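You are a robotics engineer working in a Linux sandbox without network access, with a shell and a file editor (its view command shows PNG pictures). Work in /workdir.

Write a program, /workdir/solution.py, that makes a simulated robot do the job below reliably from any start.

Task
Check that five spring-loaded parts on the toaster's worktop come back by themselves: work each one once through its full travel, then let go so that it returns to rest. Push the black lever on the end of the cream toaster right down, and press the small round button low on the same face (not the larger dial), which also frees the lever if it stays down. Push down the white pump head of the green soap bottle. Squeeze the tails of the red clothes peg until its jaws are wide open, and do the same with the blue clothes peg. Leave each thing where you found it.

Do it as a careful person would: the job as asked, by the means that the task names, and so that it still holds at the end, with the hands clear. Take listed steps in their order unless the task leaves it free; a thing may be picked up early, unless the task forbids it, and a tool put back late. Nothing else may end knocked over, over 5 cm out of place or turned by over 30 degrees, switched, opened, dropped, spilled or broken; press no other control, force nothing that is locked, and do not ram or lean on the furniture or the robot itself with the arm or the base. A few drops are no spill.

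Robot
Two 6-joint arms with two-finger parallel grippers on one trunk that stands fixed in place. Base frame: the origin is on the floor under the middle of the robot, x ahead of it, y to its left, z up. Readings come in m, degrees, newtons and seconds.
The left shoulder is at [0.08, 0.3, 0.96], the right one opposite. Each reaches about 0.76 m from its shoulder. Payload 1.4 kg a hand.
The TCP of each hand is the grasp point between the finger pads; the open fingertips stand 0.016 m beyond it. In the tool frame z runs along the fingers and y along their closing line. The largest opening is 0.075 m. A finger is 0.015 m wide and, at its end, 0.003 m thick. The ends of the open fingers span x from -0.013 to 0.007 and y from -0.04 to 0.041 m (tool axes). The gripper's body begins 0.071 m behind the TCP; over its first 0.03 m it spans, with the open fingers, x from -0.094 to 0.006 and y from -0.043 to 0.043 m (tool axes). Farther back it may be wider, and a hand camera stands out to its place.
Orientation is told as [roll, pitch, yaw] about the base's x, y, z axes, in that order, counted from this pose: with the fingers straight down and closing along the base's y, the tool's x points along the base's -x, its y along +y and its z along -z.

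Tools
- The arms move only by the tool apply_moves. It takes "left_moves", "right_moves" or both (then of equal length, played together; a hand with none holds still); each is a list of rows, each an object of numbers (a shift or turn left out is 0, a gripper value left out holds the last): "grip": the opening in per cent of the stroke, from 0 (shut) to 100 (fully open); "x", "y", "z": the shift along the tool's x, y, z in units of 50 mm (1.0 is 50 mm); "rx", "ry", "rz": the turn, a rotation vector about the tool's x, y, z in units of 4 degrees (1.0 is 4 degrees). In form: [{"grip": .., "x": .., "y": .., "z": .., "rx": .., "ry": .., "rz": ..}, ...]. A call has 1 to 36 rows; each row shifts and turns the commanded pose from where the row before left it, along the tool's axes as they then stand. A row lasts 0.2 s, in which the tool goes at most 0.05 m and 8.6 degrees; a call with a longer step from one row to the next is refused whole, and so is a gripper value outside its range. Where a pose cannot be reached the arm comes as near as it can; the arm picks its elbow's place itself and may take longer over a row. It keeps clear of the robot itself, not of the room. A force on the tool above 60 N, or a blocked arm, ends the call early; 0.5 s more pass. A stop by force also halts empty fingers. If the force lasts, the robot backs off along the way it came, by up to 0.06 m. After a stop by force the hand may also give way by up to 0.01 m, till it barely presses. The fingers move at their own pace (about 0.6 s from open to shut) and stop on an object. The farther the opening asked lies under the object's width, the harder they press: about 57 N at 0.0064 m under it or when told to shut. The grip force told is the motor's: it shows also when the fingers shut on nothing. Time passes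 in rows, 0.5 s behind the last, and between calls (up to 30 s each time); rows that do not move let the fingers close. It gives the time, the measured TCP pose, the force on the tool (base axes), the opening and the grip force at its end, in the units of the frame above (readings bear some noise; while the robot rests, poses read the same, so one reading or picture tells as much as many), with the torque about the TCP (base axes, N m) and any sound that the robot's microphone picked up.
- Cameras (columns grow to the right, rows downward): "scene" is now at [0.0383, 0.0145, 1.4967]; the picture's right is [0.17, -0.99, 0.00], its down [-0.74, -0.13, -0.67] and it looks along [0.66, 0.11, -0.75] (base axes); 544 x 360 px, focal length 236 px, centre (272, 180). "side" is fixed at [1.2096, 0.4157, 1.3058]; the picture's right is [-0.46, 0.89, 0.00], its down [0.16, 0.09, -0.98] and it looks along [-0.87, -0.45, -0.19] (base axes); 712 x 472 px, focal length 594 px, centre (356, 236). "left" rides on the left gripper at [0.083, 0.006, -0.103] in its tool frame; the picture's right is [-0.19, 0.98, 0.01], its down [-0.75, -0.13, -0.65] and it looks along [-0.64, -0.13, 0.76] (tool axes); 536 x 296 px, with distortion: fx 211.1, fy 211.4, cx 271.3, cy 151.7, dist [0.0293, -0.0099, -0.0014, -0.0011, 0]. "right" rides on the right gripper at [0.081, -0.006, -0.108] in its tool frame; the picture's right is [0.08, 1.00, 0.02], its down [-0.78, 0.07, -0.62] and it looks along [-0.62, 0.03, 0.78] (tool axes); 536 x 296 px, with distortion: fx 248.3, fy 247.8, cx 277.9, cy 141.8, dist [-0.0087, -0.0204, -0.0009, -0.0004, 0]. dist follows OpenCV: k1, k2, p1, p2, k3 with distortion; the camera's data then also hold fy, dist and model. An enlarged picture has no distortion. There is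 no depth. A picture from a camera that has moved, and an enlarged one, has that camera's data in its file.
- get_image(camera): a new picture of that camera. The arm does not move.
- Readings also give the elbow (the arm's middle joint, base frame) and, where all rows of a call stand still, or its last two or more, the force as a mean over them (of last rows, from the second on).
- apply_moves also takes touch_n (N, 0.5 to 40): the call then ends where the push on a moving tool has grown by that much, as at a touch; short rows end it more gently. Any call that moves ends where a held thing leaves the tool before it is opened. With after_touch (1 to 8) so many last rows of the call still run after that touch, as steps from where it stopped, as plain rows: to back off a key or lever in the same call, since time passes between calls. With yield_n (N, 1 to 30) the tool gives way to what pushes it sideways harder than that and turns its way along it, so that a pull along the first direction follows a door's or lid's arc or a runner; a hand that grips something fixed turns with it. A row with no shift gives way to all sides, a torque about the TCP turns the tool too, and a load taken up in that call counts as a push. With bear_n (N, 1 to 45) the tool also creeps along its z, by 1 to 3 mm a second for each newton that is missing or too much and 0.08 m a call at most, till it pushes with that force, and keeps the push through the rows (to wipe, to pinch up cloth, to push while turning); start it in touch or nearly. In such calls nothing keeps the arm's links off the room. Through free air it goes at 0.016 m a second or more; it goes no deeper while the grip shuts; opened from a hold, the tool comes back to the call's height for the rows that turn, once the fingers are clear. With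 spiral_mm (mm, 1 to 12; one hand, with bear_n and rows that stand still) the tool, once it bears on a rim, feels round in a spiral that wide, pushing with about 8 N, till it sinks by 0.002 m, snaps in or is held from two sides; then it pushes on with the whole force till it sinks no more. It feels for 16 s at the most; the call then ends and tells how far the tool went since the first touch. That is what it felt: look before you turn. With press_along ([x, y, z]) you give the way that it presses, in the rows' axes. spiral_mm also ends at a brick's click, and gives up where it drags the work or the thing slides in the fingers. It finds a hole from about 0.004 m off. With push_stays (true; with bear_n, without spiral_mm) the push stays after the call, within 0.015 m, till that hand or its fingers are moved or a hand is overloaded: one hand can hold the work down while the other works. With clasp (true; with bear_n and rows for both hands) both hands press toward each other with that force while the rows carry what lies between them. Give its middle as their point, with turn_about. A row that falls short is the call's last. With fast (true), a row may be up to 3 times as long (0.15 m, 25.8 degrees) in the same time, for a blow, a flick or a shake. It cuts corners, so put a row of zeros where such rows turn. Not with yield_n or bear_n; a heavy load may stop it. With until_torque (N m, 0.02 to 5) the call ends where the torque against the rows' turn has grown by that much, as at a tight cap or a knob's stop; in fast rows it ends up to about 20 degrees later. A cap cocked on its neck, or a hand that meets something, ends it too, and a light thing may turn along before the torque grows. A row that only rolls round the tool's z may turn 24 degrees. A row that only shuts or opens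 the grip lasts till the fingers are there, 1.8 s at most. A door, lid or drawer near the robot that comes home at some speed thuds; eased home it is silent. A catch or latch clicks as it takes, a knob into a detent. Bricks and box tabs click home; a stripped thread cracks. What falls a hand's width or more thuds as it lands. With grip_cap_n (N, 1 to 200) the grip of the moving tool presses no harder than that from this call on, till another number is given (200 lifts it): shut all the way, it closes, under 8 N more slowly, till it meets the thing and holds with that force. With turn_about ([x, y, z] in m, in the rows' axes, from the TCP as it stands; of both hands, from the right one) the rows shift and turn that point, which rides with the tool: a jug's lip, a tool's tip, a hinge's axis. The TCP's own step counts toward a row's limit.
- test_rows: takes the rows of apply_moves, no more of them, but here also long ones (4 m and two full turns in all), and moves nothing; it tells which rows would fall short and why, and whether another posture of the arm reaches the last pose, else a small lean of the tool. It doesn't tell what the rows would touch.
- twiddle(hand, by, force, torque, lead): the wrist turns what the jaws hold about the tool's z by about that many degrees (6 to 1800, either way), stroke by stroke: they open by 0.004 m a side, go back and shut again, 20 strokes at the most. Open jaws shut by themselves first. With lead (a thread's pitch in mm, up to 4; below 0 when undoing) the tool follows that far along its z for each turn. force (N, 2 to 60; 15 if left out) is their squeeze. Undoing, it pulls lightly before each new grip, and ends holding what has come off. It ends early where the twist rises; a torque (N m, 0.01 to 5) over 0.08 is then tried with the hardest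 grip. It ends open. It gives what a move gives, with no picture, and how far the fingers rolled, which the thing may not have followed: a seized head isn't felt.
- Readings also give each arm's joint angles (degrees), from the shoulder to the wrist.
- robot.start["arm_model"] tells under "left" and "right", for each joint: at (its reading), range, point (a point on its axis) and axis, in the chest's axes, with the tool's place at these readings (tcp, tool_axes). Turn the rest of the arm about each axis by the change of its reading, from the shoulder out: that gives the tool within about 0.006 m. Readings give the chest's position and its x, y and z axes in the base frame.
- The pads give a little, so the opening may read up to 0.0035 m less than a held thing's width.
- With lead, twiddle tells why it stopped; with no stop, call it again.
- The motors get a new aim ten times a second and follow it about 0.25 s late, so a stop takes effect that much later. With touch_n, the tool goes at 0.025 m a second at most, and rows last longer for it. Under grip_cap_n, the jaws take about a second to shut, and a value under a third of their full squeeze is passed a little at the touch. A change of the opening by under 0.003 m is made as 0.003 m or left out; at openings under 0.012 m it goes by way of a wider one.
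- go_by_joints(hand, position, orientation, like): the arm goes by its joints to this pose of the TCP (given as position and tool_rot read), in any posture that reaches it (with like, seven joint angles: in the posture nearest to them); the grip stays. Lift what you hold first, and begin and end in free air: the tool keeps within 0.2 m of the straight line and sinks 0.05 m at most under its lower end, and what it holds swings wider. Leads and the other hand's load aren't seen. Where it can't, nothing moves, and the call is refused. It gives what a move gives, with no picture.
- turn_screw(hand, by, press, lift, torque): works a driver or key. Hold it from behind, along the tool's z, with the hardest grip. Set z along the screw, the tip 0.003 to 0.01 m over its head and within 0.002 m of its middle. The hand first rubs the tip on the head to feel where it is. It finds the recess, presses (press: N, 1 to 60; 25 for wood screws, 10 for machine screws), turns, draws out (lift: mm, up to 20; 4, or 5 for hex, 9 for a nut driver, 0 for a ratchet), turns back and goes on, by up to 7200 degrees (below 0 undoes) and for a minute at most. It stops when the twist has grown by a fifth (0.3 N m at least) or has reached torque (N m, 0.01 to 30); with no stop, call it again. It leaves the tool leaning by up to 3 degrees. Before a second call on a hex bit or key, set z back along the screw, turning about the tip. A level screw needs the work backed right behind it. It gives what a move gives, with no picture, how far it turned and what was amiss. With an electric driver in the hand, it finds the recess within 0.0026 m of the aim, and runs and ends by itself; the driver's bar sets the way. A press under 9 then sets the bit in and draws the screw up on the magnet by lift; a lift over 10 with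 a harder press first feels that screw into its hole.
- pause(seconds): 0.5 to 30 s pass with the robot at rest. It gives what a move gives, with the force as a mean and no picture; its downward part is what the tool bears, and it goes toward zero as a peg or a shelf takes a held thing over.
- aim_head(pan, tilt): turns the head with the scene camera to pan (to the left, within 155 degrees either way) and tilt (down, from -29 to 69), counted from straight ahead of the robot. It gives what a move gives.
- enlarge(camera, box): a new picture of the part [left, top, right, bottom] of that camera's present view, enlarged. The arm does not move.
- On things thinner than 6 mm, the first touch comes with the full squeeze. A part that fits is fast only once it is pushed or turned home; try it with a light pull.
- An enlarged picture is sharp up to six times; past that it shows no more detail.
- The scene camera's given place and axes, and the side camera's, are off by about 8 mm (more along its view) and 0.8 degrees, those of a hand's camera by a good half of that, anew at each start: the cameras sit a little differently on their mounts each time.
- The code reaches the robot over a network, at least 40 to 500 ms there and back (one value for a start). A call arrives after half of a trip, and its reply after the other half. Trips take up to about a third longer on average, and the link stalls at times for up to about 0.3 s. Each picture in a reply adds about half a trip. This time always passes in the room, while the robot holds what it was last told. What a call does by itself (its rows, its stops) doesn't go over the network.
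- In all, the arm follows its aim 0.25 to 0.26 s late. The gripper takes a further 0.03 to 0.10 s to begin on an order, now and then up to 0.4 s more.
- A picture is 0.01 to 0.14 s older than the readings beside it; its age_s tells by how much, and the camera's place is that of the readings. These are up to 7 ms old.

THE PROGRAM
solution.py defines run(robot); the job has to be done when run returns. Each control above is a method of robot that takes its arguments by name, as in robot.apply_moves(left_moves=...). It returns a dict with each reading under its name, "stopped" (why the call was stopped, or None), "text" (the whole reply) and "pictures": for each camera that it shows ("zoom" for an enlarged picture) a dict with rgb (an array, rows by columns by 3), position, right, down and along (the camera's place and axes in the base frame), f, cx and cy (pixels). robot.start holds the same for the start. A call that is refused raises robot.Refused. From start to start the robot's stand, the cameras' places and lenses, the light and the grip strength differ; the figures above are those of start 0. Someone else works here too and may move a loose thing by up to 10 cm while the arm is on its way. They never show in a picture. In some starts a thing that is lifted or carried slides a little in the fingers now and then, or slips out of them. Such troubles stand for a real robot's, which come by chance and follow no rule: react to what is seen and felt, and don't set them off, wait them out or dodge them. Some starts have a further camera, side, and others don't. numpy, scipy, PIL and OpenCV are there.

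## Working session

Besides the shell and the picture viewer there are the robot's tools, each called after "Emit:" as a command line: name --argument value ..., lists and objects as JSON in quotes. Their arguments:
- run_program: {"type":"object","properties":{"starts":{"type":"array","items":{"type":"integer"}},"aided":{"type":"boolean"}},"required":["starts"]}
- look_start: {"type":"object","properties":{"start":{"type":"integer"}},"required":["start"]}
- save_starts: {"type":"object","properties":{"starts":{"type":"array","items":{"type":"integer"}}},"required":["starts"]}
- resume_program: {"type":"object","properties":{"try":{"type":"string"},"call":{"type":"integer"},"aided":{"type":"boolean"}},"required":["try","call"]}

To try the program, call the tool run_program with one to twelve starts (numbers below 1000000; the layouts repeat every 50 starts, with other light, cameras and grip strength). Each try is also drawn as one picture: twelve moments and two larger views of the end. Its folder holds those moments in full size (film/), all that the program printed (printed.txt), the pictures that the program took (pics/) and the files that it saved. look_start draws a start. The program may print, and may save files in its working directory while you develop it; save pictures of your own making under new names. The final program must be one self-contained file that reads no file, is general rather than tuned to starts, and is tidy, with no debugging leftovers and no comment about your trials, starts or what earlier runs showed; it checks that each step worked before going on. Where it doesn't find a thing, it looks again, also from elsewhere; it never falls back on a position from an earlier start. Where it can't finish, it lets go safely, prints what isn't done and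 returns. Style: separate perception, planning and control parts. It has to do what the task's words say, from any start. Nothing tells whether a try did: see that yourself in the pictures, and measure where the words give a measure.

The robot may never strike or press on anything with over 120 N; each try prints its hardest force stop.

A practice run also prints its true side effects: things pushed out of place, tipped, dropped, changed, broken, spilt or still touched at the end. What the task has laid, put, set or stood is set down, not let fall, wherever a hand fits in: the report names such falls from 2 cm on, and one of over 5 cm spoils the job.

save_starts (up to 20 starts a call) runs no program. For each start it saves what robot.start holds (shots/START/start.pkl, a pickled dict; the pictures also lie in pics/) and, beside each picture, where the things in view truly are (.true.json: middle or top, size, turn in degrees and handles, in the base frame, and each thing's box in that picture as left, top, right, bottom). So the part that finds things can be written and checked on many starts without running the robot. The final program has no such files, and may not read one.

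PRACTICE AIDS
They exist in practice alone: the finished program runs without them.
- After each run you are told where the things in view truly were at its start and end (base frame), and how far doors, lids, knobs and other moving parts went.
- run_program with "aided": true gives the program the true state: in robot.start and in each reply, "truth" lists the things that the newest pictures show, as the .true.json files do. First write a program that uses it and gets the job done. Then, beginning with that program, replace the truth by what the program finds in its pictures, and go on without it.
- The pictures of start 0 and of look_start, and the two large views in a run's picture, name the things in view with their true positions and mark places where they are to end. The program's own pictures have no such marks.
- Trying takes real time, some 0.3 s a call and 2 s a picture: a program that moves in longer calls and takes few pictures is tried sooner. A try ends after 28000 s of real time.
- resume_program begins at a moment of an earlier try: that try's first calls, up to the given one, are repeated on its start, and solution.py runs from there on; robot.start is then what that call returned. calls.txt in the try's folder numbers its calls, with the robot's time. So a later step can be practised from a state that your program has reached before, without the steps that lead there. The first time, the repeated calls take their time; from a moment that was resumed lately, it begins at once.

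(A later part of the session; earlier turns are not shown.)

```bash
cd /workdir && sed -n 1,420p solution.py
```

```text
"""Works the toaster lever, its button, the soap pump and two clothes pegs once each.

The head camera finds each thing. The hand camera then fits the thing's shape, which also
tells how far the arm truly lies from its readings. The joints are soft, so a part is pressed
by aiming the joints past their place by just the angles that give the wanted force.

Parts: geometry, shapes, perception, planning, control, the job. Units: m, rad, N.
"""
import copy
import itertools
from dataclasses import dataclass

import cv2
import numpy as np
from scipy.linalg import block_diag
from scipy.spatial.distance import cdist
from scipy.spatial.transform import Rotation

# ------------------------------------------------------------------------------ geometry

DEG = np.pi / 180
X_AXIS, Y_AXIS, UP = np.eye(3)
FINGERS_DOWN = np.diag([-1.0, 1.0, -1.0])


class Setback(Exception):
    """A step did not work out; it may be tried again after a new look."""


class DeadEnd(Setback):
    """A step went as far as it can; another try would go no farther."""


def unit(vectors):
    return vectors / np.linalg.norm(vectors, axis=-1, keepdims=True)


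def rotation(axis, angles):
    """Rotation matrices about one axis, for one angle or an array of them."""
    cross = np.cross(np.eye(3), axis)
    angles = np.asarray(angles, float)[..., None, None]
    return np.eye(3) + np.sin(angles) * cross + (1 - np.cos(angles)) * (cross @ cross)


def rotation_vector(matrices):
    vectors = Rotation.from_matrix(matrices.reshape(-1, 3, 3)).as_rotvec()
    return vectors.reshape(matrices.shape[:-1])


def turned(matrices, vectors):
    return np.einsum("...ij,...j->...i", matrices, vectors)


def hand_axes(heading, lean, roll=0.0, tip_over=0.0):
    """Tool axes: fingers leaning from straight down toward a heading, tipped sideways, rolled."""
    return (rotation(UP, heading) @ rotation(X_AXIS, tip_over) @ rotation(-Y_AXIS, lean)
            @ FINGERS_DOWN @ rotation(UP, roll))


def grid(*values):
    """All combinations of the values, one in a row; for three pairs, the corners of a box."""
    return np.array(list(itertools.product(*values)), float)


def rounded_box(xs, ys, zs, radius):
    corners = grid(*[(low + radius, high - radius) for low, high in (xs, ys, zs)])
    ball = np.array([unit(d) for d in grid(*[(-1, 0, 1)] * 3) if d.any()])
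    return (corners[:, None] + radius * ball).reshape(-1, 3)


def lathed(profile, degrees=range(0, 360, 12)):
    """Points of a round solid about z, from (radius, height) pairs."""
    angles = np.array(degrees) * DEG
    return np.array([(r * np.cos(a), r * np.sin(a), z) for r, z in profile for a in angles])


def box_distance(points, corners):
    outside = np.maximum(corners.min(0) - points, points - corners.max(0))
    return np.linalg.norm(np.maximum(outside, 0), axis=-1) + np.minimum(outside.max(-1), 0)


# -------------------------------------------------------------------------------- shapes

PLACE, HEIGHT, YAW, SCALE, TRAVEL = slice(0, 3), 2, 3, 4, 5


class Thing:
    """A thing on the worktop. Its state is x, y, z, yaw, scale and its sprung part's travel."""

    RESTS = (0.0,)
    SPREAD = (0.02, 0.02, 0.02, 6 * DEG, 0, 0)
    MOST_STROKES = 4
    CRISP_SHARE = 0.6

    def __init__(self, name, *colours):
        self.name, self.colours = name, colours
        self.state = None

    def to_base(self, points, state=None):
        state = self.state if state is None else state
        return state[PLACE] + state[SCALE] * np.asarray(points) @ rotation(UP, state[YAW]).T

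    def to_local(self, points):
        return (points - self.state[PLACE]) @ rotation(UP, self.state[YAW]) / self.state[SCALE]

    def with_travel(self, travel):
        return np.append(self.state[:TRAVEL], travel)

    def forward(self):
        return rotation(UP, self.state[YAW])[:, 0]

    def variants(self, guess):
        """The states from which a fit has to begin so as not to miss the true one."""
        return [guess]

    def corners(self, state=None):
        """Points all round its coloured pieces, in the base frame."""
        state = self.state if state is None else state
        return self.to_base(np.vstack(sum(self.layers(state[TRAVEL]), [])), state)

    def marks(self, travel):
        """A few points from each of its coloured pieces, in the base frame."""
        pieces = sum(self.layers(travel), [])
        return self.to_base(np.vstack([piece[::len(piece) // 8] for piece in pieces]))

    def distance(self, points):
        local = self.to_local(points)
        return np.min([box_distance(local, block) for block in self.blocks()], axis=0)

    def blocks(self):
        return self.layers(self.state[TRAVEL])[0]

    def layers(self, travel):
        """For each of its colours, the convex pieces that show it."""
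        raise NotImplementedError


class Toaster(Thing):
    """Origin on the worktop under the middle of the end face; x points into the toaster."""

    STROKE = 0.076
    RESTS = (0.0, STROKE)
    BODY = grid((0, 0.27), (-0.085, 0.085), (0, 0.175))
    TOP = grid((0.012, 0.258), (-0.065, 0.065), (0.175, 0.19))
    SLOT = np.vstack([grid((-0.0012, -0.0006), (-0.0035, 0.0035), [0.0724]),
                      grid((-0.0012, 0.0037), (-0.0035, 0.0035), [0.16])])
    PART = rounded_box((-0.0247, -0.0036), (-0.0165, 0.0165), (0.1527, 0.163), 0.003)
    BUTTON = lathed([(0.0054, -0.004), (0.0064, -0.003), (0.0064, 0)])[:, ::-1] + (0, 0.03, 0.038)
    DIAL = lathed([(0.0111, -0.01), (0.0117, -0.001)])[:, ::-1] + (0, -0.03, 0.038)
    LEVER_TOP = np.array([-0.016, 0, 0.163])
    BUTTON_FACE = np.array([-0.004, 0.03, 0.038])
    BLOB_MIDDLES = (BUTTON.mean(0), DIAL.mean(0))
    BLOB_AREA = (0.5e-4, 10e-4)
    YAWS = np.arange(-100, 61, 8) * DEG

    def layers(self, travel):
        return [[self.SLOT, self.PART - travel * UP, self.BUTTON, self.DIAL]]

    def blocks(self):
        return super().blocks() + [self.BODY, self.TOP]


class Bottle(Thing):
    """Origin under the middle of the bottle; x points along the spout."""

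    STROKE = 0.016
    MOST_STROKES = 2    # each one gives a dose of soap
    RADIUS, TOP = 0.032, 0.135
    BODY = lathed([(0.03, 0), (0.0315, 0.004), (RADIUS, 0.105), (0.0303, 0.1105), (0.013, 0.1245)])
    LABEL = lathed([(RADIUS + 0.001, 0.027), (RADIUS + 0.001, 0.086)], range(-84, 85, 12))
    PART = rounded_box((-0.014, 0.05), (-0.012, 0.012), (0.1585, 0.1705), 0.004)
    HEAD_TOP, SPOUT_TOP = np.array([(-0.003, 0, 0.1705), (0.037, 0, 0.1705)])
    BLOB_MIDDLES = (np.array([0, 0, 0.07]),)
    BLOB_AREA = (15e-4, 120e-4)
    YAWS = (0.0,)
    CRISP_SHARE = 0.42

    def layers(self, travel):
        return [[self.BODY], [self.LABEL], [self.PART - travel * UP]]

    def distance(self, points):
        local = self.to_local(points)
        section = np.stack([np.hypot(local[..., 0], local[..., 1]), local[..., 2]], axis=-1)
        body = box_distance(section, grid((-self.RADIUS, self.RADIUS), (0, self.TOP)))
        return np.minimum(body, box_distance(local, self.PART))


class Peg(Thing):
    """Origin under the pivot; x points to the tails."""

    STROKE = 16 * DEG
    JAWS, TAIL_WIDTH, THICKNESS = -0.026, 0.0175, 0.0095
    SQUEEZED_WIDTH = (0.004, 0.009)
    HALF = np.array([(x, y, z) for z in (0, THICKNESS) for x, y in [
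        (-0.0335, 0), (-0.0335, 0.0038), (0, 0.0065), (0.038, 0.0087), (0.038, 0.0063), (-0.001, 0)]])
    BLOB_MIDDLES = (np.array([0.003, 0, 0.005]),)
    BLOB_AREA = (2e-4, 20e-4)
    YAWS = np.arange(0, 360, 10) * DEG
    SPREAD = (0.02, 0.02, 0, 4 * DEG, 0.03, 0)

    def __init__(self, name, colour):
        super().__init__(name, colour)
        self.tails = 0.0275     # the x from which on the fingers are to cover it for a squeeze
        self.as_found = None    # its state as the head camera last saw it untouched

    def layers(self, travel):
        half = self.HALF @ rotation(UP, travel / 2)
        return [[half, half * (1, -1, 1)]]

    def turn_back(self):
        return (self.as_found[YAW] - self.state[YAW] + np.pi) % (2 * np.pi) - np.pi

    def is_astray(self):
        return self.as_found is not None and (
            abs(self.turn_back()) > 24 * DEG or np.hypot(*(self.state - self.as_found)[:2]) > 0.04)

    def variants(self, guess):
        return [np.append(guess[PLACE], (guess[YAW] + flip, size, guess[TRAVEL]))
                for flip in (0, np.pi) for size in (0.95, 1.05)]


# The gripper in its tool frame; y of a finger counts from its pad.
FINGER_END = np.vstack([grid((-0.006, 0.0055), (0.0002, 0.0028), [0.0148]),
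                        grid((-0.028, 0.0058), (0.0004, 0.0072), [-0.0112])])
FINGER_ROOT = np.vstack([FINGER_END[4:], grid((-0.094, 0.006), (0, 0.028), [-0.058, -0.07])])
GRIPPER_BODY = grid((-0.094, 0.006), (-0.045, 0.045), (-0.087, -0.066))
PAD_EDGE = np.vstack([np.linspace(a, b, 20) for a, b in itertools.pairwise(
    [(0.007, 0, -0.01), (0.007, 0, 0.016), (-0.006, 0, 0.016), (-0.022, 0, -0.003)])])
FINGER_BACK = np.array([(x, np.interp(z, (-0.058, -0.0112, 0.0148), (0.028, 0.0072, 0.0028)), z)
                        for z in np.linspace(-0.05, 0.0148, 28)
                        for x in np.linspace(0.85 * z - 0.0185, 0.0055, 12)])
PAD_MIDDLE = np.array([-0.002, 0, 0.009])
FULL_GAP = 0.075

# Balls (x, y, z, radius) that cover a finger, its end first, and the rest of the gripper.
FINGER_BALLS = np.array([(0.003, 0.001, 0.012, 0.004), (-0.006, 0.001, 0.011, 0.004),
                         (0, 0.004, -0.02, 0.007), (-0.025, 0.004, -0.017, 0.006),
                         (-0.003, 0.011, -0.042, 0.01), (-0.045, 0.008, -0.038, 0.009),
                         (-0.002, 0.02, -0.063, 0.009), (-0.045, 0.02, -0.06, 0.009),
                         (-0.07, 0.015, -0.055, 0.009), (-0.087, 0.018, -0.063, 0.009)])
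BODY_BALLS = np.vstack([grid((-0.004, -0.044, -0.084), (-0.033, 0, 0.033), [-0.077], [0.012]),
                        grid([-0.044], [0], (-0.11, -0.14, -0.175), [0.034]),
                        [(-0.08, 0, -0.1, 0.02)]])


def both_fingers(points, gap):
    outer = points + (0, gap / 2, 0)
    return [outer, outer * (1, -1, 1)]


# ---------------------------------------------------------------------------- perception

class View:
    """A picture with its pinhole camera."""

    def __init__(self, picture):
        self.rgb = np.asarray(picture["rgb"], np.float32)
        self.size = np.array(self.rgb.shape[1::-1])
        self.origin = np.array(picture["position"], float)
        self.axes = np.column_stack([picture[key] for key in ("right", "down", "along")])
        self.focal = picture["f"]
        self.centre = np.array([picture["cx"], picture["cy"]]) - 0.5
        self.tones = {}

    def project(self, points, camera=None):
        """Pixels of points; camera is (origin, axes) where it differs from the picture's data."""
        origin, axes = camera or (self.origin, self.axes)
        seen = (points - origin) @ axes
        return self.centre + self.focal * seen[..., :2] / np.maximum(seen[..., 2:], 0.01)

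    def draw(self, thing, state, camera=None):
        """The pixels of the thing's pieces, layer by layer."""
        return [[self.project(thing.to_base(piece, state), camera) for piece in layer]
                for layer in thing.layers(state[TRAVEL])]

    def on_level(self, pixel, height):
        ray = self.axes @ np.append((pixel - self.centre) / self.focal, 1)
        return self.origin + ray * (height - self.origin[2]) / min(ray[2], -1e-3)

    def box_round(self, pixels, margin):
        """A box in the picture's own proportions that holds the pixels, for an enlargement."""
        low = np.clip(pixels.min(0) - margin, 0, self.size)
        high = np.clip(pixels.max(0) + margin, 0, self.size)
        half = self.size / 2 * np.clip(((high - low) / self.size).max(), 1 / 6, 1)
        middle = np.clip((low + high) / 2, half, self.size - half)
        return [int(round(v)) for v in np.concatenate([middle - half, middle + half])]

    def tone(self, colour):
        """How much each pixel is of that colour, from about 0 to 1, whatever the light."""
        if colour not in self.tones:
            rgb = cv2.GaussianBlur(self.rgb, (0, 0), 0.7)
            bright = rgb.max(-1)
            light = cv2.morphologyEx(bright, cv2.MORPH_CLOSE, np.ones((121, 121), np.uint8))
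            light = cv2.blur(np.maximum(light, 0.7 * np.percentile(bright, 80)), (41, 41)) + 1
            red, green, blue = np.moveaxis(rgb, -1, 0) / light
            self.tones = {"mixed": None,
                          "black": np.clip(1.3 - 1.6 * bright / light, 0, 1),
                          "white": rgb.min(-1) / light,
                          "red": np.minimum(6.5 * above_ground(excess(red, green)), 1),
                          "green": np.clip(0.3 + 4.5 * excess(green, np.maximum(red, blue)), -0.3, 1),
                          "blue": np.minimum(4 * above_ground(excess(blue, red)), 1)}
        return self.tones[colour]


def excess(channel, other):
    return (channel - other) / (channel + other + 0.1)


def above_ground(image):
    """How far the narrow parts of an image rise above their surroundings."""
    smooth = cv2.blur(image, (15, 15))
    ground = cv2.morphologyEx(smooth, cv2.MORPH_OPEN, np.ones((161, 161), np.uint8))
    return image - np.maximum(ground, np.percentile(smooth, 30))


def paint(size, shapes):
    """A mask of the convex hulls of sets of pixels."""
    mask = np.zeros(tuple(size[::-1]), np.uint8)
    for pixels in shapes:
        hull = cv2.convexHull(np.round(pixels * 8).astype(np.int32))
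        cv2.fillConvexPoly(mask, hull, 1, shift=3)
    return mask


def sample(image, pixels):
    pixels = np.asarray(pixels, np.float32)
    return cv2.remap(image, pixels[..., 0], pixels[..., 1], cv2.INTER_LINEAR,
                     borderMode=cv2.BORDER_REPLICATE)


def best_shifts(tone, candidates, reach, grain=1):
    """For each set of shapes, the best contrast across its outline within reach pixels, and where.

    grain is the number of pixels by which the shapes may miss the edges and still count.
    """
    tone = cv2.resize(tone, None, fx=1 / grain, fy=1 / grain, interpolation=cv2.INTER_AREA)
    size, reach, found = np.array(tone.shape[::-1]), int(reach / grain), []
    for shapes in candidates:
        shapes = [(shape + 0.5) / grain - 0.5 for shape in shapes]
        low = np.clip(np.vstack(shapes).min(0), -reach, size).astype(int) - 8
        high = np.clip(np.vstack(shapes).max(0), 0, size + reach).astype(int) + 9
        mask = paint(high - low, [shape - low for shape in shapes]).astype(np.float32)
        pattern = cv2.GaussianBlur(mask, (0, 0), 1) - cv2.GaussianBlur(mask, (0, 0), 3)
        window = cv2.getRectSubPix(tone, tuple(map(int, high - low + 2 * reach)),
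                                   tuple(map(float, (low + high - 1) / 2)))
        _, score, _, corner = cv2.minMaxLoc(cv2.matchTemplate(window, pattern, cv2.TM_CCORR))
        found.append((score / ((pattern * mask).sum() + 1), grain * (np.array(corner) - reach)))
    return tuple(map(np.array, zip(*found)))


def outline(shapes, hidden):
    """Points along the visible outline of overlapping convex shapes.

    Gives the matrix that makes these points from the shapes' stacked pixels, and their normals.
    """
    pixels, size = np.vstack(shapes), np.array(hidden.shape[::-1])
    firsts = np.cumsum([0] + [len(shape) for shape in shapes])
    blends, normals = [], []
    for first, shape in zip(firsts, shapes):
        corners = first + cv2.convexHull(shape.astype(np.float32), returnPoints=False).ravel()
        following = np.roll(corners, -1)
        sides = pixels[following] - pixels[corners]
        ends = np.cumsum(np.append(0, np.linalg.norm(sides, axis=1)))
        along = np.arange(0.5, ends[-1], max(2.5, ends[-1] / 300))
        share, side = np.modf(np.interp(along, ends, np.arange(len(ends))))
        side, rows = side.astype(int), np.arange(len(along))
        blend = np.zeros((len(along), len(pixels)))
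        blend[rows, corners[side]] = 1 - share
        blend[rows, following[side]] = share
        blends.append(blend)
        normals.append(unit(sides[side])[:, ::-1] * (1, -1))
    blend, normals = np.vstack(blends), np.vstack(normals)
    beside = np.round(blend @ pixels + 2.5 * normals).astype(int)
    keep = ((beside > 5) & (beside < size - 6)).all(1)
    covered = paint(size, shapes) | hidden
    keep[keep] = covered[beside[keep, 1], beside[keep, 0]] == 0
    return blend[keep], normals[keep]


def nearest_edges(tone, points, normals, reach):
    """How far along each normal the tone falls most steeply, and whether it clearly does."""
    if not len(points):
        return np.zeros(0), np.zeros(0, bool)
    steps = np.arange(-reach - 1.5, reach + 1.6, 0.5)
    profiles = sample(tone, points[:, None] + steps[:, None] * normals[:, None])
    falls, steps = profiles[:, :-4] - profiles[:, 4:], steps[2:-2]
    best = 1 + (falls * np.exp(-0.7 * (steps / reach) ** 2))[:, 1:-1].argmax(1)
    before, peak, after = (falls[np.arange(len(best)), best + k] for k in (-1, 0, 1))
    fraction = np.clip((after - before) / np.maximum(4 * peak - 2 * (before + after), 1e-6), -1, 1)
    return steps[best] + 0.5 * fraction, peak > 0.1


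def match_outline(tones, layers, hidden, reach):
    """The outline of layers of shapes, the last in front, and how it misses their tones' edges."""
    parts = []
    for tone, shapes in zip(tones[::-1], layers[::-1]):
        blend, normals = outline(shapes, hidden | (tone is None))
        parts.append((blend, normals, *nearest_edges(tone, blend @ np.vstack(shapes), normals, reach)))
        hidden = hidden | cv2.dilate(paint(hidden.shape[::-1], shapes), np.ones((5, 5)))
    blends, *rest = zip(*parts[::-1])
    return block_diag(*blends), *map(np.concatenate, rest)


def share_met(fit):
    return fit[1]


def fit_outline(tones, draw, guess, spread, reach, grain, hidden=None):
    """Adjusts numbers till the layers that draw(numbers) gives lie on the edges of their tones.

    spread tells how far each number may well be from the guess, and reach by how many pixels
    the shapes may be off. Gives the numbers and the share of the outline that met an edge.
    """
    hidden = np.zeros(tones[0].shape, np.uint8) if hidden is None else hidden
    free = np.diag(spread)[np.asarray(spread) > 0]

    def pixels(change):
        return np.vstack(sum(draw(guess + change @ free), []))

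    def settle(change, shift):
```

```bash
cd /workdir && sed -n 420,900p solution.py
```

```text
    def settle(change, shift):
        bleed = 0.0     # pixels by which blur spreads the tones past the outline
        for search in np.geomspace(3 + 4 * grain, 2.5, 9):
            layers = [[shape + shift for shape in layer] for layer in draw(guess + change @ free)]
            blend, normals, misses, clear = match_outline(tones, layers, hidden, search)
            if len(normals) < 25:
                return guess, 0.0
            misses, unknowns = misses - bleed, np.append(change, bleed)
            weights = clear / (1 + (3 * misses / search) ** 2) * min(1.0, 100 / len(misses))
            moves = np.array([pixels(change + 0.01 * way) for way in np.eye(len(free))])
            slopes = (blend @ (moves - pixels(change)) * normals).sum(-1) / 0.01
            slopes = np.vstack([slopes, np.ones(len(misses))])
            unknowns += np.linalg.solve(slopes * weights @ slopes.T + np.eye(len(unknowns)),
                                        slopes * weights @ (misses + normals @ shift) - unknowns)
            change, bleed, shift = unknowns[:-1], unknowns[-1], np.zeros(2)
        return guess + change @ free, np.mean(clear & (np.abs(misses) < 2))

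    changes = np.random.default_rng(0).normal(size=(20 * grain, len(free)))
    changes[0] = 0
    visible = np.where(hidden, np.median(tones[0]), tones[0])
    scores, shifts = best_shifts(visible, [draw(numbers)[0] for numbers in guess + changes @ free],
                                 reach, grain)
    return max((settle(changes[i], shifts[i]) for i in np.argsort(-scores)[:grain]),
               key=share_met)


def fit_in_view(view, thing, guess, reach, hidden=None):
    """The best fit of a thing in a picture by the head camera."""
    tones = [view.tone(colour) for colour in thing.colours]
    return max((fit_outline(tones, lambda state: view.draw(thing, state), variant, thing.SPREAD,
                            reach, 1 + reach // 20, hidden) for variant in thing.variants(guess)),
               key=share_met)


def likely_states(view, thing, worktop):
    """States that put the thing on blobs of its colour within the arms' reach, the best first."""
    tone = view.tone(thing.colours[0])
    coloured = tone > np.median(tone) + 0.42
    _, _, stats, middles = cv2.connectedComponentsWithStats(coloured.astype(np.uint8))
    found = []
    for area, pixel in zip(stats[1:, cv2.CC_STAT_AREA], middles[1:]):
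        spots = [view.on_level(pixel, worktop + middle[2]) for middle in thing.BLOB_MIDDLES]
        pixel_size = (spots[0] - view.origin) @ view.axes[:, 2] / view.focal
        if np.hypot(*spots[0][:2]) > 0.9 or not (
                thing.BLOB_AREA[0] < area * pixel_size ** 2 < thing.BLOB_AREA[1]):
            continue
        states = [np.append(spot - rotation(UP, yaw) @ middle, (yaw, 1, travel))
                  for spot, middle in zip(spots, thing.BLOB_MIDDLES)
                  for yaw in thing.YAWS for travel in thing.RESTS]
        scores, _ = best_shifts(tone, [view.draw(thing, state)[0] for state in states],
                                2 + area ** 0.5 / 5)
        found += [(scores[i], states[i]) for i in np.argsort(-scores)[:2]]
    return [state for score, state in sorted(found, key=lambda pair: -pair[0])[:6] if score > 0.08]


def with_spout(view, bottle, guess):
    """A bottle's state with the yaw in which its white head points."""
    state, _ = fit_outline([view.tone(colour) for colour in bottle.colours[:-1]],
                           lambda numbers: view.draw(bottle, numbers)[:-1],
                           guess, (0.02, 0.02, 0.01, 0, 0, 0), 12, 1)
    states = np.tile(state, (60, 1))
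    states[:, YAW] = np.arange(0, 360, 6) * DEG
    scores, _ = best_shifts(view.tone("white"), [view.draw(bottle, each)[-1] for each in states], 2)
    return states[scores.argmax()]


def sightings(view, thing, worktop, hidden):
    """States in which the thing fits an overview picture, the best first."""
    guesses = likely_states(view, thing, worktop)
    if isinstance(thing, Bottle):
        guesses = [with_spout(view, thing, guess) for guess in guesses]
    fits = [fit_in_view(view, thing, guess, 12, hidden) for guess in guesses]
    fits.sort(key=share_met, reverse=True)
    return [state for state, met in fits[:2] if met > thing.CRISP_SHARE]


def fit_mount(view, mount, gap):
    """The hand camera's true place on the tool, from the fingertips that it sees."""
    (origin, axes), tone = mount, view.tone("black")

    def draw(place, piece=None):
        fingers = both_fingers(FINGER_END if piece is None else piece, gap)
        return [view.project(finger, (place, axes)) for finger in fingers]
    places = origin + np.linspace(-0.015, 0.015, 11)[:, None] * unit(origin)
    scores, shifts = best_shifts(tone, [draw(at) + draw(at, FINGER_ROOT) for at in places], 70, 3)
    origin, shift = places[scores.argmax()], shifts[scores.argmax()]
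    origin = origin - axes[:, :2] @ shift * (-origin @ axes[:, 2]) / view.focal
    for grain in (3, 1, 1):
        hidden = cv2.dilate(paint(view.size, draw(origin, FINGER_ROOT)), np.ones((11, 11)))
        origin, met = fit_outline([tone], lambda place: [draw(place)], origin, [0.005] * 3, 0,
                                  grain, hidden)
    return (origin, axes), met


def gripper_mask(view, mount, gap):
    pieces = both_fingers(FINGER_END, gap) + both_fingers(FINGER_ROOT, gap) + [GRIPPER_BODY]
    mask = paint(view.size, [view.project(piece, mount) for piece in pieces])
    return cv2.dilate(mask, np.ones((2 * int(view.focal / 100) + 3,) * 2, np.uint8))


# ------------------------------------------------------------------------------ planning

ELBOW, SWIVEL = 2, 4


class ArmModel:
    """One arm's kinematics and bulk. All methods take one posture or an array of postures."""

    STRAIGHTEST_ELBOW = 31 * DEG
    STIFFNESS = np.array([80.0, 80, 80, 10, 10, 10])
    MOST_SHIFT, MOST_TWIST, MOST_FORCE = 0.208, 36.5 * DEG, 48

    def __init__(self, start, side):
        data = start["arm_model"][side]
        chest, chest_axes = np.array(start["chest position"]), np.array(start["chest axes"])
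        self.used = [i for i, axis in enumerate(data["axis"]) if any(axis)]
        self.reference = np.array(data["at"])[self.used] * DEG
        self.points = chest + np.array(data["point"])[self.used] @ chest_axes
        self.hinges = unit(np.array(data["axis"])[self.used] @ chest_axes)
        self.tcp, self.axes = read_pose(start, side)
        self.low, self.high = (np.array(data["range"])[self.used] + (2, -2)).T * DEG
        self.low[ELBOW] = self.STRAIGHTEST_ELBOW
        self.wide_view = View(start["pictures"][side])
        self.mount = ((self.wide_view.origin - self.tcp) @ self.axes,
                      self.axes.T @ self.wide_view.axes)

    def chain(self, joints):
        """The TCP, the tool's axes, and a point and the direction of each joint's axis."""
        turn, shift, points, hinges = np.eye(3), np.zeros(joints.shape[:-1] + (3,)), [], []
        for i, (point, hinge) in enumerate(zip(self.points, self.hinges)):
            points.append(turn @ point + shift)
            turn = turn @ rotation(hinge, joints[..., i] - self.reference[i])
            hinges.append(turn @ hinge)
            shift = points[-1] - turn @ point
        return turn @ self.tcp + shift, turn @ self.axes, np.stack(points, -2), np.stack(hinges, -2)

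    def pose(self, joints, tool_point=np.zeros(3)):
        tcp, axes, _, _ = self.chain(joints)
        return tcp + turned(axes, tool_point), axes

    def camera(self, joints):
        origin, axes = self.pose(joints, self.mount[0])
        return origin, axes @ self.mount[1]

    def lead(self, joints, tool_point, force):
        """The angles by which the joints' aim has to lead for the tool point to push with a force."""
        tcp, axes, points, hinges = self.chain(joints)
        point = tcp + turned(axes, tool_point)
        return np.cross(hinges, point[..., None, :] - points) @ force / self.STIFFNESS

    def give(self, joints, tool_point, direction):
        """How far the big joints yield to a newton; the less, the more an error of aim pushes."""
        return self.lead(joints, tool_point, direction)[..., :3] ** 2 @ self.STIFFNESS[:3]

    def strength(self, joints, tool_point, direction):
        """The most force along a direction that the soft joints bear in a posture."""
        forces = np.arange(self.MOST_FORCE) + 1
        aims = joints + np.multiply.outer(forces, self.lead(joints, tool_point, direction))
        (place, axes), (aimed_places, aimed_axes) = self.pose(joints), self.pose(aims)
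        shifts = np.linalg.norm(aimed_places - place, axis=-1)
        twists = np.linalg.norm(rotation_vector(aimed_axes @ np.swapaxes(axes, -1, -2)), axis=-1)
        in_range = ((aims >= self.low) & (aims <= self.high)).all(-1)
        return (in_range & (shifts < self.MOST_SHIFT) & (twists < self.MOST_TWIST)).sum(0)

    def solve(self, place, axes, tool_point, seed, margin=0.0):
        """Joints that bring the tool point to a place, and whether the axes are met as well.

        At the end of the reach the axes give way before the place does.
        """
        joints = np.broadcast_to(seed, axes.shape[:-2] + (6,))
        low, high = self.low + margin, self.high - margin
        for weight in np.geomspace(0.3, 0.02, 24):
            tcp, now, points, hinges = self.chain(joints)
            point = tcp + turned(now, tool_point)
            miss, twist = place - point, rotation_vector(axes @ np.swapaxes(now, -1, -2))
            slopes = np.concatenate([np.cross(hinges, point[..., None, :] - points),
                                     weight * hinges], -1)
            error = np.concatenate([miss, weight * twist], -1)[..., None]
            for _ in range(2):
                normal = slopes @ np.swapaxes(slopes, -1, -2) + (0.05 * weight) ** 2 * np.eye(6)
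                step = np.linalg.solve(normal, slopes @ error)[..., 0]
                stuck = ((joints <= low) & (step < 0)) | ((joints >= high) & (step > 0))
                slopes = slopes * ~stuck[..., None]
            step /= np.maximum(1, np.abs(step).max(-1, keepdims=True) / 0.4)
            joints = np.clip(joints + step, low, high)
        met = (np.linalg.norm(miss, axis=-1) < 0.001) & (np.linalg.norm(twist, axis=-1) < DEG)
        return joints, met

    def balls(self, joints, gap):
        """Centres and radii of balls that cover hand and forearm; the first four: fingertips."""
        fingers = np.stack(both_fingers(FINGER_BALLS[:, :3], gap), 1).reshape(-1, 3)
        housing = self.mount[0] - 0.013 * self.mount[1][:, 2]
        stalk = np.linspace(housing, (-0.015, 0, housing[2]), 6)
        tcp, axes, points, hinges = self.chain(joints)
        hand = np.vstack([fingers, BODY_BALLS[:, :3], stalk]) @ np.swapaxes(axes, -1, -2)
        elbow, wrist, motor = points[..., 2, :], points[..., 3, :], points[..., 4, :]
        motor = motor + 0.6 * hinges[..., 4, :] * (
            (motor - wrist) * hinges[..., 4, :]).sum(-1, keepdims=True)
        links = [motor] + [wrist + share * (elbow - wrist) for share in (0, 0.25, 0.5)]
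        radii = np.concatenate([np.repeat(FINGER_BALLS[:, 3], 2), BODY_BALLS[:, 3],
                                [0.019] + [0.008] * 5, [0.04] * 4])
        return np.concatenate([tcp[..., None, :] + hand, np.stack(links, -2)], -2), radii

    def in_view(self, joints, points, gap):
        """How well the hand camera would show each of the points beside the fingers, 0 to 1."""
        view, (origin, axes) = self.wide_view, self.camera(joints)
        clear = 1.0 - gripper_mask(view, self.mount, gap).astype(np.float32)
        clear = cv2.blur(np.pad(clear[12:-12, 12:-12], 12), (15, 15))
        return sample(clear, view.project(points, (origin[..., None, :], axes)))


def read_pose(readings, side):
    turn = Rotation.from_euler("xyz", readings[side + "_tool_rot"], degrees=True).as_matrix()
    return np.array(readings[side + "_position"]), turn @ FINGERS_DOWN


class Worktop:
    """What is known of the worktop and of the things on it."""

    USUAL_HEIGHT = 0.9
    COOKWARE = grid((-0.08, 0.5), (0.04, 0.5), (0, 0.095))    # room left to pans, from the bottle

    def __init__(self):
        self.height = self.USUAL_HEIGHT
        self.toaster = Toaster("toaster", "black")
        self.bottle = Bottle("soap bottle", "green", "mixed", "white")
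        self.pegs = [Peg("red peg", "red"), Peg("blue peg", "blue")]
        self.things = [self.toaster, self.bottle, *self.pegs]
        self.busy_arm = None    # the balls of an arm that waits over a part for help

    def clearance(self, model, joints, gap, target=None):
        """The room round the arm. Near a target, the fingertips may touch it and the worktop."""
        centres, radii = model.balls(joints, gap)
        room = centres[..., 2] - self.height
        if target is not None:
            room = np.minimum(room, target.distance(centres))
            room[..., :4] = np.inf
            room[..., 4:8] += 0.012
        for thing in self.things:
            if thing is not target and thing.state is not None:
                room = np.minimum(room, thing.distance(centres))
        if self.busy_arm is not None:
            between = cdist(centres.reshape(-1, 3), self.busy_arm[0]) - self.busy_arm[1]
            room = np.minimum(room, between.min(1).reshape(room.shape))
        if self.bottle.state is not None:
            room = np.minimum(room, box_distance(centres - self.bottle.state[PLACE], self.COOKWARE))
        return (room - radii).min(-1)

    def share_seen(self, model, joints, contact, depth=0.0):
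        """How much of the thing to be touched the hand camera would show, past the bottle too."""
        marks = contact.thing.marks(contact.thing.state[TRAVEL] + depth)
        seen = model.in_view(joints, marks, contact.gap)
        if contact.thing is not self.bottle and self.bottle.state is not None:
            sight_lines = np.linspace(marks, model.camera(joints)[0][..., None, :], 8)
            seen = seen * (self.bottle.distance(sight_lines).min(0) > 0.004)
        return seen.mean(-1)


@dataclass
class Contact:
    """Where a thing is to be touched, with the ways in which the hand might be held for it."""
    thing: Thing
    spot: np.ndarray        # in the thing's frame
    direction: np.ndarray   # of the last move, in the thing's frame
    stroke: float
    gap: float
    axes: np.ndarray
    tool_points: np.ndarray
    costs: np.ndarray


class Approach:
    """One way of making a contact. It keeps its own copy of the thing, as its arm sees it."""

    def __init__(self, contact, index):
        self.contact, self.thing = contact, copy.copy(contact.thing)
        self.axes, self.tool_point = contact.axes[index], contact.tool_points[index]

    def direction(self):
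        return rotation(UP, self.thing.state[YAW]) @ self.contact.direction

    def place(self, short_by=0.0):
        return self.thing.to_base(self.contact.spot) - short_by * self.direction()


def leaning_contact(thing, spot):
    """Ways to lay the shut fingers on a part. Level and swung aside, the wrist bears the most."""
    heading, lean, roll = grid(range(-100, 101, 4), range(54, 91, 4), (-90, 90)).T * DEG
    axes = hand_axes(heading, lean, roll)
    in_thing = rotation(UP, -thing.state[YAW]) @ axes
    backs = (np.vstack(both_fingers(FINGER_BACK, 0)) - PAD_MIDDLE) @ np.swapaxes(in_thing, -1, -2)
    over_part = box_distance(backs[..., :2] + spot[:2], thing.PART[:, :2]) < -0.002
    heights = np.where(over_part, backs[..., 2], np.inf)
    lowest = heights.min(1, keepdims=True)
    off_spot = np.where(heights < lowest + 0.001, np.linalg.norm(backs[..., :2], axis=-1), 0)
    return Contact(thing, spot, -UP, thing.STROKE, 0.0, axes, PAD_MIDDLE + lowest * in_thing[:, 2],
                   (off_spot.max(1) / 0.015) ** 4)


def poking_contact(toaster):
    """Ways to press the button with the end of the shut fingers."""
    heading, lean, roll = grid(range(-60, 41, 10), range(30, 86, 5), range(-90, 91, 15)).T * DEG
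    axes = hand_axes(heading, lean, roll)
    push = toaster.forward() @ axes
    leading = np.exp(push @ PAD_EDGE.T / 0.001)
    tool_points = leading @ PAD_EDGE / leading.sum(1, keepdims=True)
    costs = 4 * (1 - push[:, 2]) ** 2 + 4 * np.minimum(push[:, 0], 0) ** 2 + push[:, 1] ** 4
    return Contact(toaster, toaster.BUTTON_FACE, X_AXIS, 0.0, 0.0, axes, tool_points, costs)


def pinching_contact(peg, x):
    """Ways to stand the fingers beside a peg so that they cover it from x on toward the tails."""
    flip, askew, lean, tip_over = grid((0, 180), range(-25, 26, 5), range(-28, 53, 4),
                                       range(-20, 21, 4)).T * DEG
    axes = hand_axes(peg.state[YAW] + flip + askew, lean, tip_over=tip_over)
    in_peg = rotation(UP, -peg.state[YAW]) @ axes
    edges = np.array(both_fingers(PAD_EDGE, peg.TAIL_WIDTH))[:, None] @ np.swapaxes(in_peg, -1, -2)
    lowest = edges[..., 2].min((0, 2))
    along = np.where(edges[..., 2] < lowest[:, None] + 0.8 * peg.THICKNESS, edges[..., 0], np.inf)
    inmost = np.take_along_axis(edges, along.argmin(-1)[..., None, None], 2)[:, :, 0]
    middle = inmost.mean(0) + np.ptp(inmost, axis=0) * X_AXIS / 4
    tool_points = turned(np.swapaxes(in_peg, -1, -2), np.column_stack([middle[:, :2], lowest]))
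    costs = ((askew / DEG / 10) ** 2 + np.abs(tip_over / DEG / 8) ** 3 + ((lean / DEG - 5) / 28) ** 2
             + np.maximum(lean / DEG - 44, 0) / 3)
    return Contact(peg, x * X_AXIS, -UP, 0.0, peg.TAIL_WIDTH + 0.019, axes, tool_points, costs)


def shortfall(value, wanted):
    return np.maximum(1 - value / wanted, 0) ** 2


def best_approach(worktop, model, seed, contact, tried_axes):
    """The cost, the approach and its lookout posture that suit an arm best."""
    thing, every = contact.thing, Approach(contact, slice(None))
    costs, joints = contact.costs.copy(), np.tile(seed, (len(contact.costs), 1))
    for axes in tried_axes:
        costs += 2 * shortfall(np.linalg.norm(rotation_vector(contact.axes @ axes.T), axis=1), 1)
    for depth in (contact.stroke, -0.02):
        left = np.flatnonzero(np.isfinite(costs))
        if not len(left):
            return np.inf, None, None
        joints[left], met = model.solve(every.place(-depth), contact.axes[left],
                                        contact.tool_points[left], joints[left], margin=6 * DEG)
        room = worktop.clearance(model, joints[left], contact.gap, thing)
        seen = worktop.share_seen(model, joints[left], contact, max(depth, 0))
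        costs[left] += np.where(met & (room > 0.005), 8 * shortfall(room, 0.025), np.inf)
        costs[left] += 3 * shortfall(seen, 1) + 20 * shortfall(seen, 0.4)
        if contact.stroke:
            strength = model.strength(joints[left], contact.tool_points[left], every.direction())
            costs[left] += 0.4 * (model.MOST_FORCE - strength)
            costs[left] += 6 * shortfall(np.sin(joints[left, SWIVEL]), 0.5)
        else:
            give = model.give(joints[left], contact.tool_points[left], every.direction())
            costs[left] += 4 * shortfall(joints[left, ELBOW], 65 * DEG) + 8 * shortfall(give, 0.002)
    plans = []
    for i in np.argsort(costs)[:5]:
        approach = Approach(contact, i)
        cost, posture = best_lookout(worktop, model, joints[i], approach)
        plans.append((costs[i] + cost, approach, posture))
    return min(plans, key=lambda plan: plan[0])


def best_lookout(worktop, model, near, approach):
    """The cost and posture of a place well clear of all from which the thing is seen."""
    contact, across = approach.contact, np.linspace(-0.05, 0.05, 5)
    standoffs = grid(across, across, (0.02, 0.04, 0.07)) - 0.03 * approach.direction()
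    joints, met = model.solve(approach.place() + standoffs,
                              np.tile(approach.axes, (len(standoffs), 1, 1)), approach.tool_point,
                              near, margin=6 * DEG)
    costs = (12 * shortfall(worktop.clearance(model, joints, contact.gap), 0.055)
             + 12 * shortfall(worktop.clearance(model, (joints + near) / 2, contact.gap), 0.025)
             + 8 * shortfall(worktop.share_seen(model, joints, contact), 1)
             + 5 * np.linalg.norm(standoffs, axis=1) + 0.5 * ~met)
    best = costs.argmin()
    return costs[best], joints[best]


def best_release(worktop, model, joints, approach):
    """The tool's place and axes that bring a held peg nearest to how it was found; it may roll."""
    peg, spot, forward = approach.contact.thing, approach.contact.spot, approach.thing.forward()
    along_fingers = np.cross(approach.axes[:, 1], UP)
    turned_by_grip = np.arcsin(np.cross(forward, unit(along_fingers * (along_fingers @ forward)))[2])
    turn = peg.turn_back() - turned_by_grip
    parts, shares, rolls = grid((0, 0.5, 1), np.linspace(0, 1, 9), np.arange(-24, 25, 3) * DEG).T
    spots = peg.to_base(rotation(UP, (shares - 1) * turn) @ spot, peg.as_found)
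    shifts = (spots - peg.to_base(spot)) * (1, 1, 0)
    place = model.pose(joints, approach.tool_point)[0] + parts[:, None] * shifts
    axes = rotation(UP, shares * turn) @ rotation(forward, rolls) @ approach.axes
    postures, met = model.solve(place, axes, approach.tool_point, joints, margin=3 * DEG)
    room = np.min([worktop.clearance(model, each, approach.contact.gap, peg)
                   for each in (postures, (joints + postures) / 2)], axis=0)
    tip_overs = np.abs(np.arcsin(axes[:, 2, 1])) / DEG    # a peg may spring out under a high finger
    costs = (((1 - shares) * turn / DEG / 8) ** 2 + (rolls / DEG / 12) ** 2 + (tip_overs / 12) ** 4
             + ((1 - parts) * np.linalg.norm(shifts, axis=1) / 0.012) ** 2
             + 8 * shortfall(room, 0.025))
    costs[~met | (room < 0.003) | (np.abs(postures - joints).max(1) > 60 * DEG)] = np.inf
    if not np.isfinite(costs.min()):
        return place[0], approach.axes
    return place[costs.argmin()], axes[costs.argmin()]


def route(worktop, model, start, goal, gap):
    """Postures along a smooth curve from start to goal, bowed away from what is in between."""
    share = np.linspace(0, 1, 30)[:, None]
    bows = np.zeros((1, 6))
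    for count, size in ((150, 20), (80, 8)):
        jitter = np.random.default_rng(0).normal(0, size * DEG, (count, 6))
        bows = np.vstack([bows, bows + jitter])
        paths = start + share * (goal - start) + 4 * share * (1 - share) * bows[:, None]
        paths = np.clip(paths, np.min([model.low + 5 * DEG, start, goal], 0),
                        np.max([model.high - 5 * DEG, start, goal], 0))
        room = worktop.clearance(model, paths, gap)
        best = (100 * (np.maximum(1 - room / 0.06, 0) ** 3).mean(1) + (bows ** 2).sum(1)).argmin()
        bows = bows[[best]]
    if room[best].min() < min(0.015, room[best, 0] - 0.004, room[best, -1] - 0.004):
        raise Setback("no clear way for the arm")
    return paths[best]


def way_from_rest(model, posture):
    """Postures from a rest beside the head's view to a posture, coming straight down on it."""
    outward, (place, axes) = np.sign(model.tcp[1]), model.pose(posture)
    rest, _ = model.solve(model.points[1] + (0.27, 0.04 * outward, 0.12),
                          hand_axes(8 * DEG * outward, 35 * DEG), np.zeros(3), posture)
    above, _ = model.solve(place + 0.09 * UP, axes, np.zeros(3), posture)
    return np.array([rest, above, posture])


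# ------------------------------------------------------------------------------- control

def command(arms, control, **arguments):
    """Makes a call that moves arms; tells what went wrong in it, if anything."""
    try:
        reply = control(**arguments)
    except arms[0].robot.Refused as refusal:
        return f"refused: {refusal}"
    for arm in arms:
        arm.read(reply)
    return reply["stopped"] or ("out of reach" if "out of reach" in reply["text"] else None)


def play(moves):
    """Plays the rows that are given for one arm or, equally many, for both."""
    arms = list(moves)
    for first in range(0, len(moves[arms[0]]), 36):
        rows = {arm.side + "_moves": moves[arm][first:first + 36] for arm in arms}
        trouble = command(arms, arms[0].robot.apply_moves, **rows)
        if trouble:
            for arm in arms:
                arm.settle(arm.motors)
            raise Setback(f"a move ended early: {trouble}")


class Arm:
    """Drives one arm. Postures passed in and out are true ones: readings plus the seen offsets."""

    USUAL_LAG = np.array([0.3, 0.7, 0.7, 0.6, 0.4, 0.3]) * DEG
    USUAL_GIVE, MOST_GIVE = 0.0004, 0.001   # how far a newton bends the arm, unseen by its readings

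    def __init__(self, robot, side):
        self.robot, self.side = robot, side
        self.model = ArmModel(robot.start, side)
        self.offsets = self.unloaded_offsets = np.zeros(6)
        self.lags = np.array([-self.USUAL_LAG, self.USUAL_LAG])
        self.sounds, self.approach, self.mount_checked = "", None, False
        self.read(robot.start)
        self.aim, self.force = self.motors, 0.0
        self.trail = way_from_rest(self.model, self.motors)
        self.rest = self.trail[0]

    @property
    def joints(self):
        return self.motors + self.offsets

    def tip(self):
        return self.model.pose(self.joints, self.approach.tool_point)[0]

    def depth(self):
        """How far the tool point is past the approach's place."""
        return (self.tip() - self.approach.place()) @ self.approach.direction()
```

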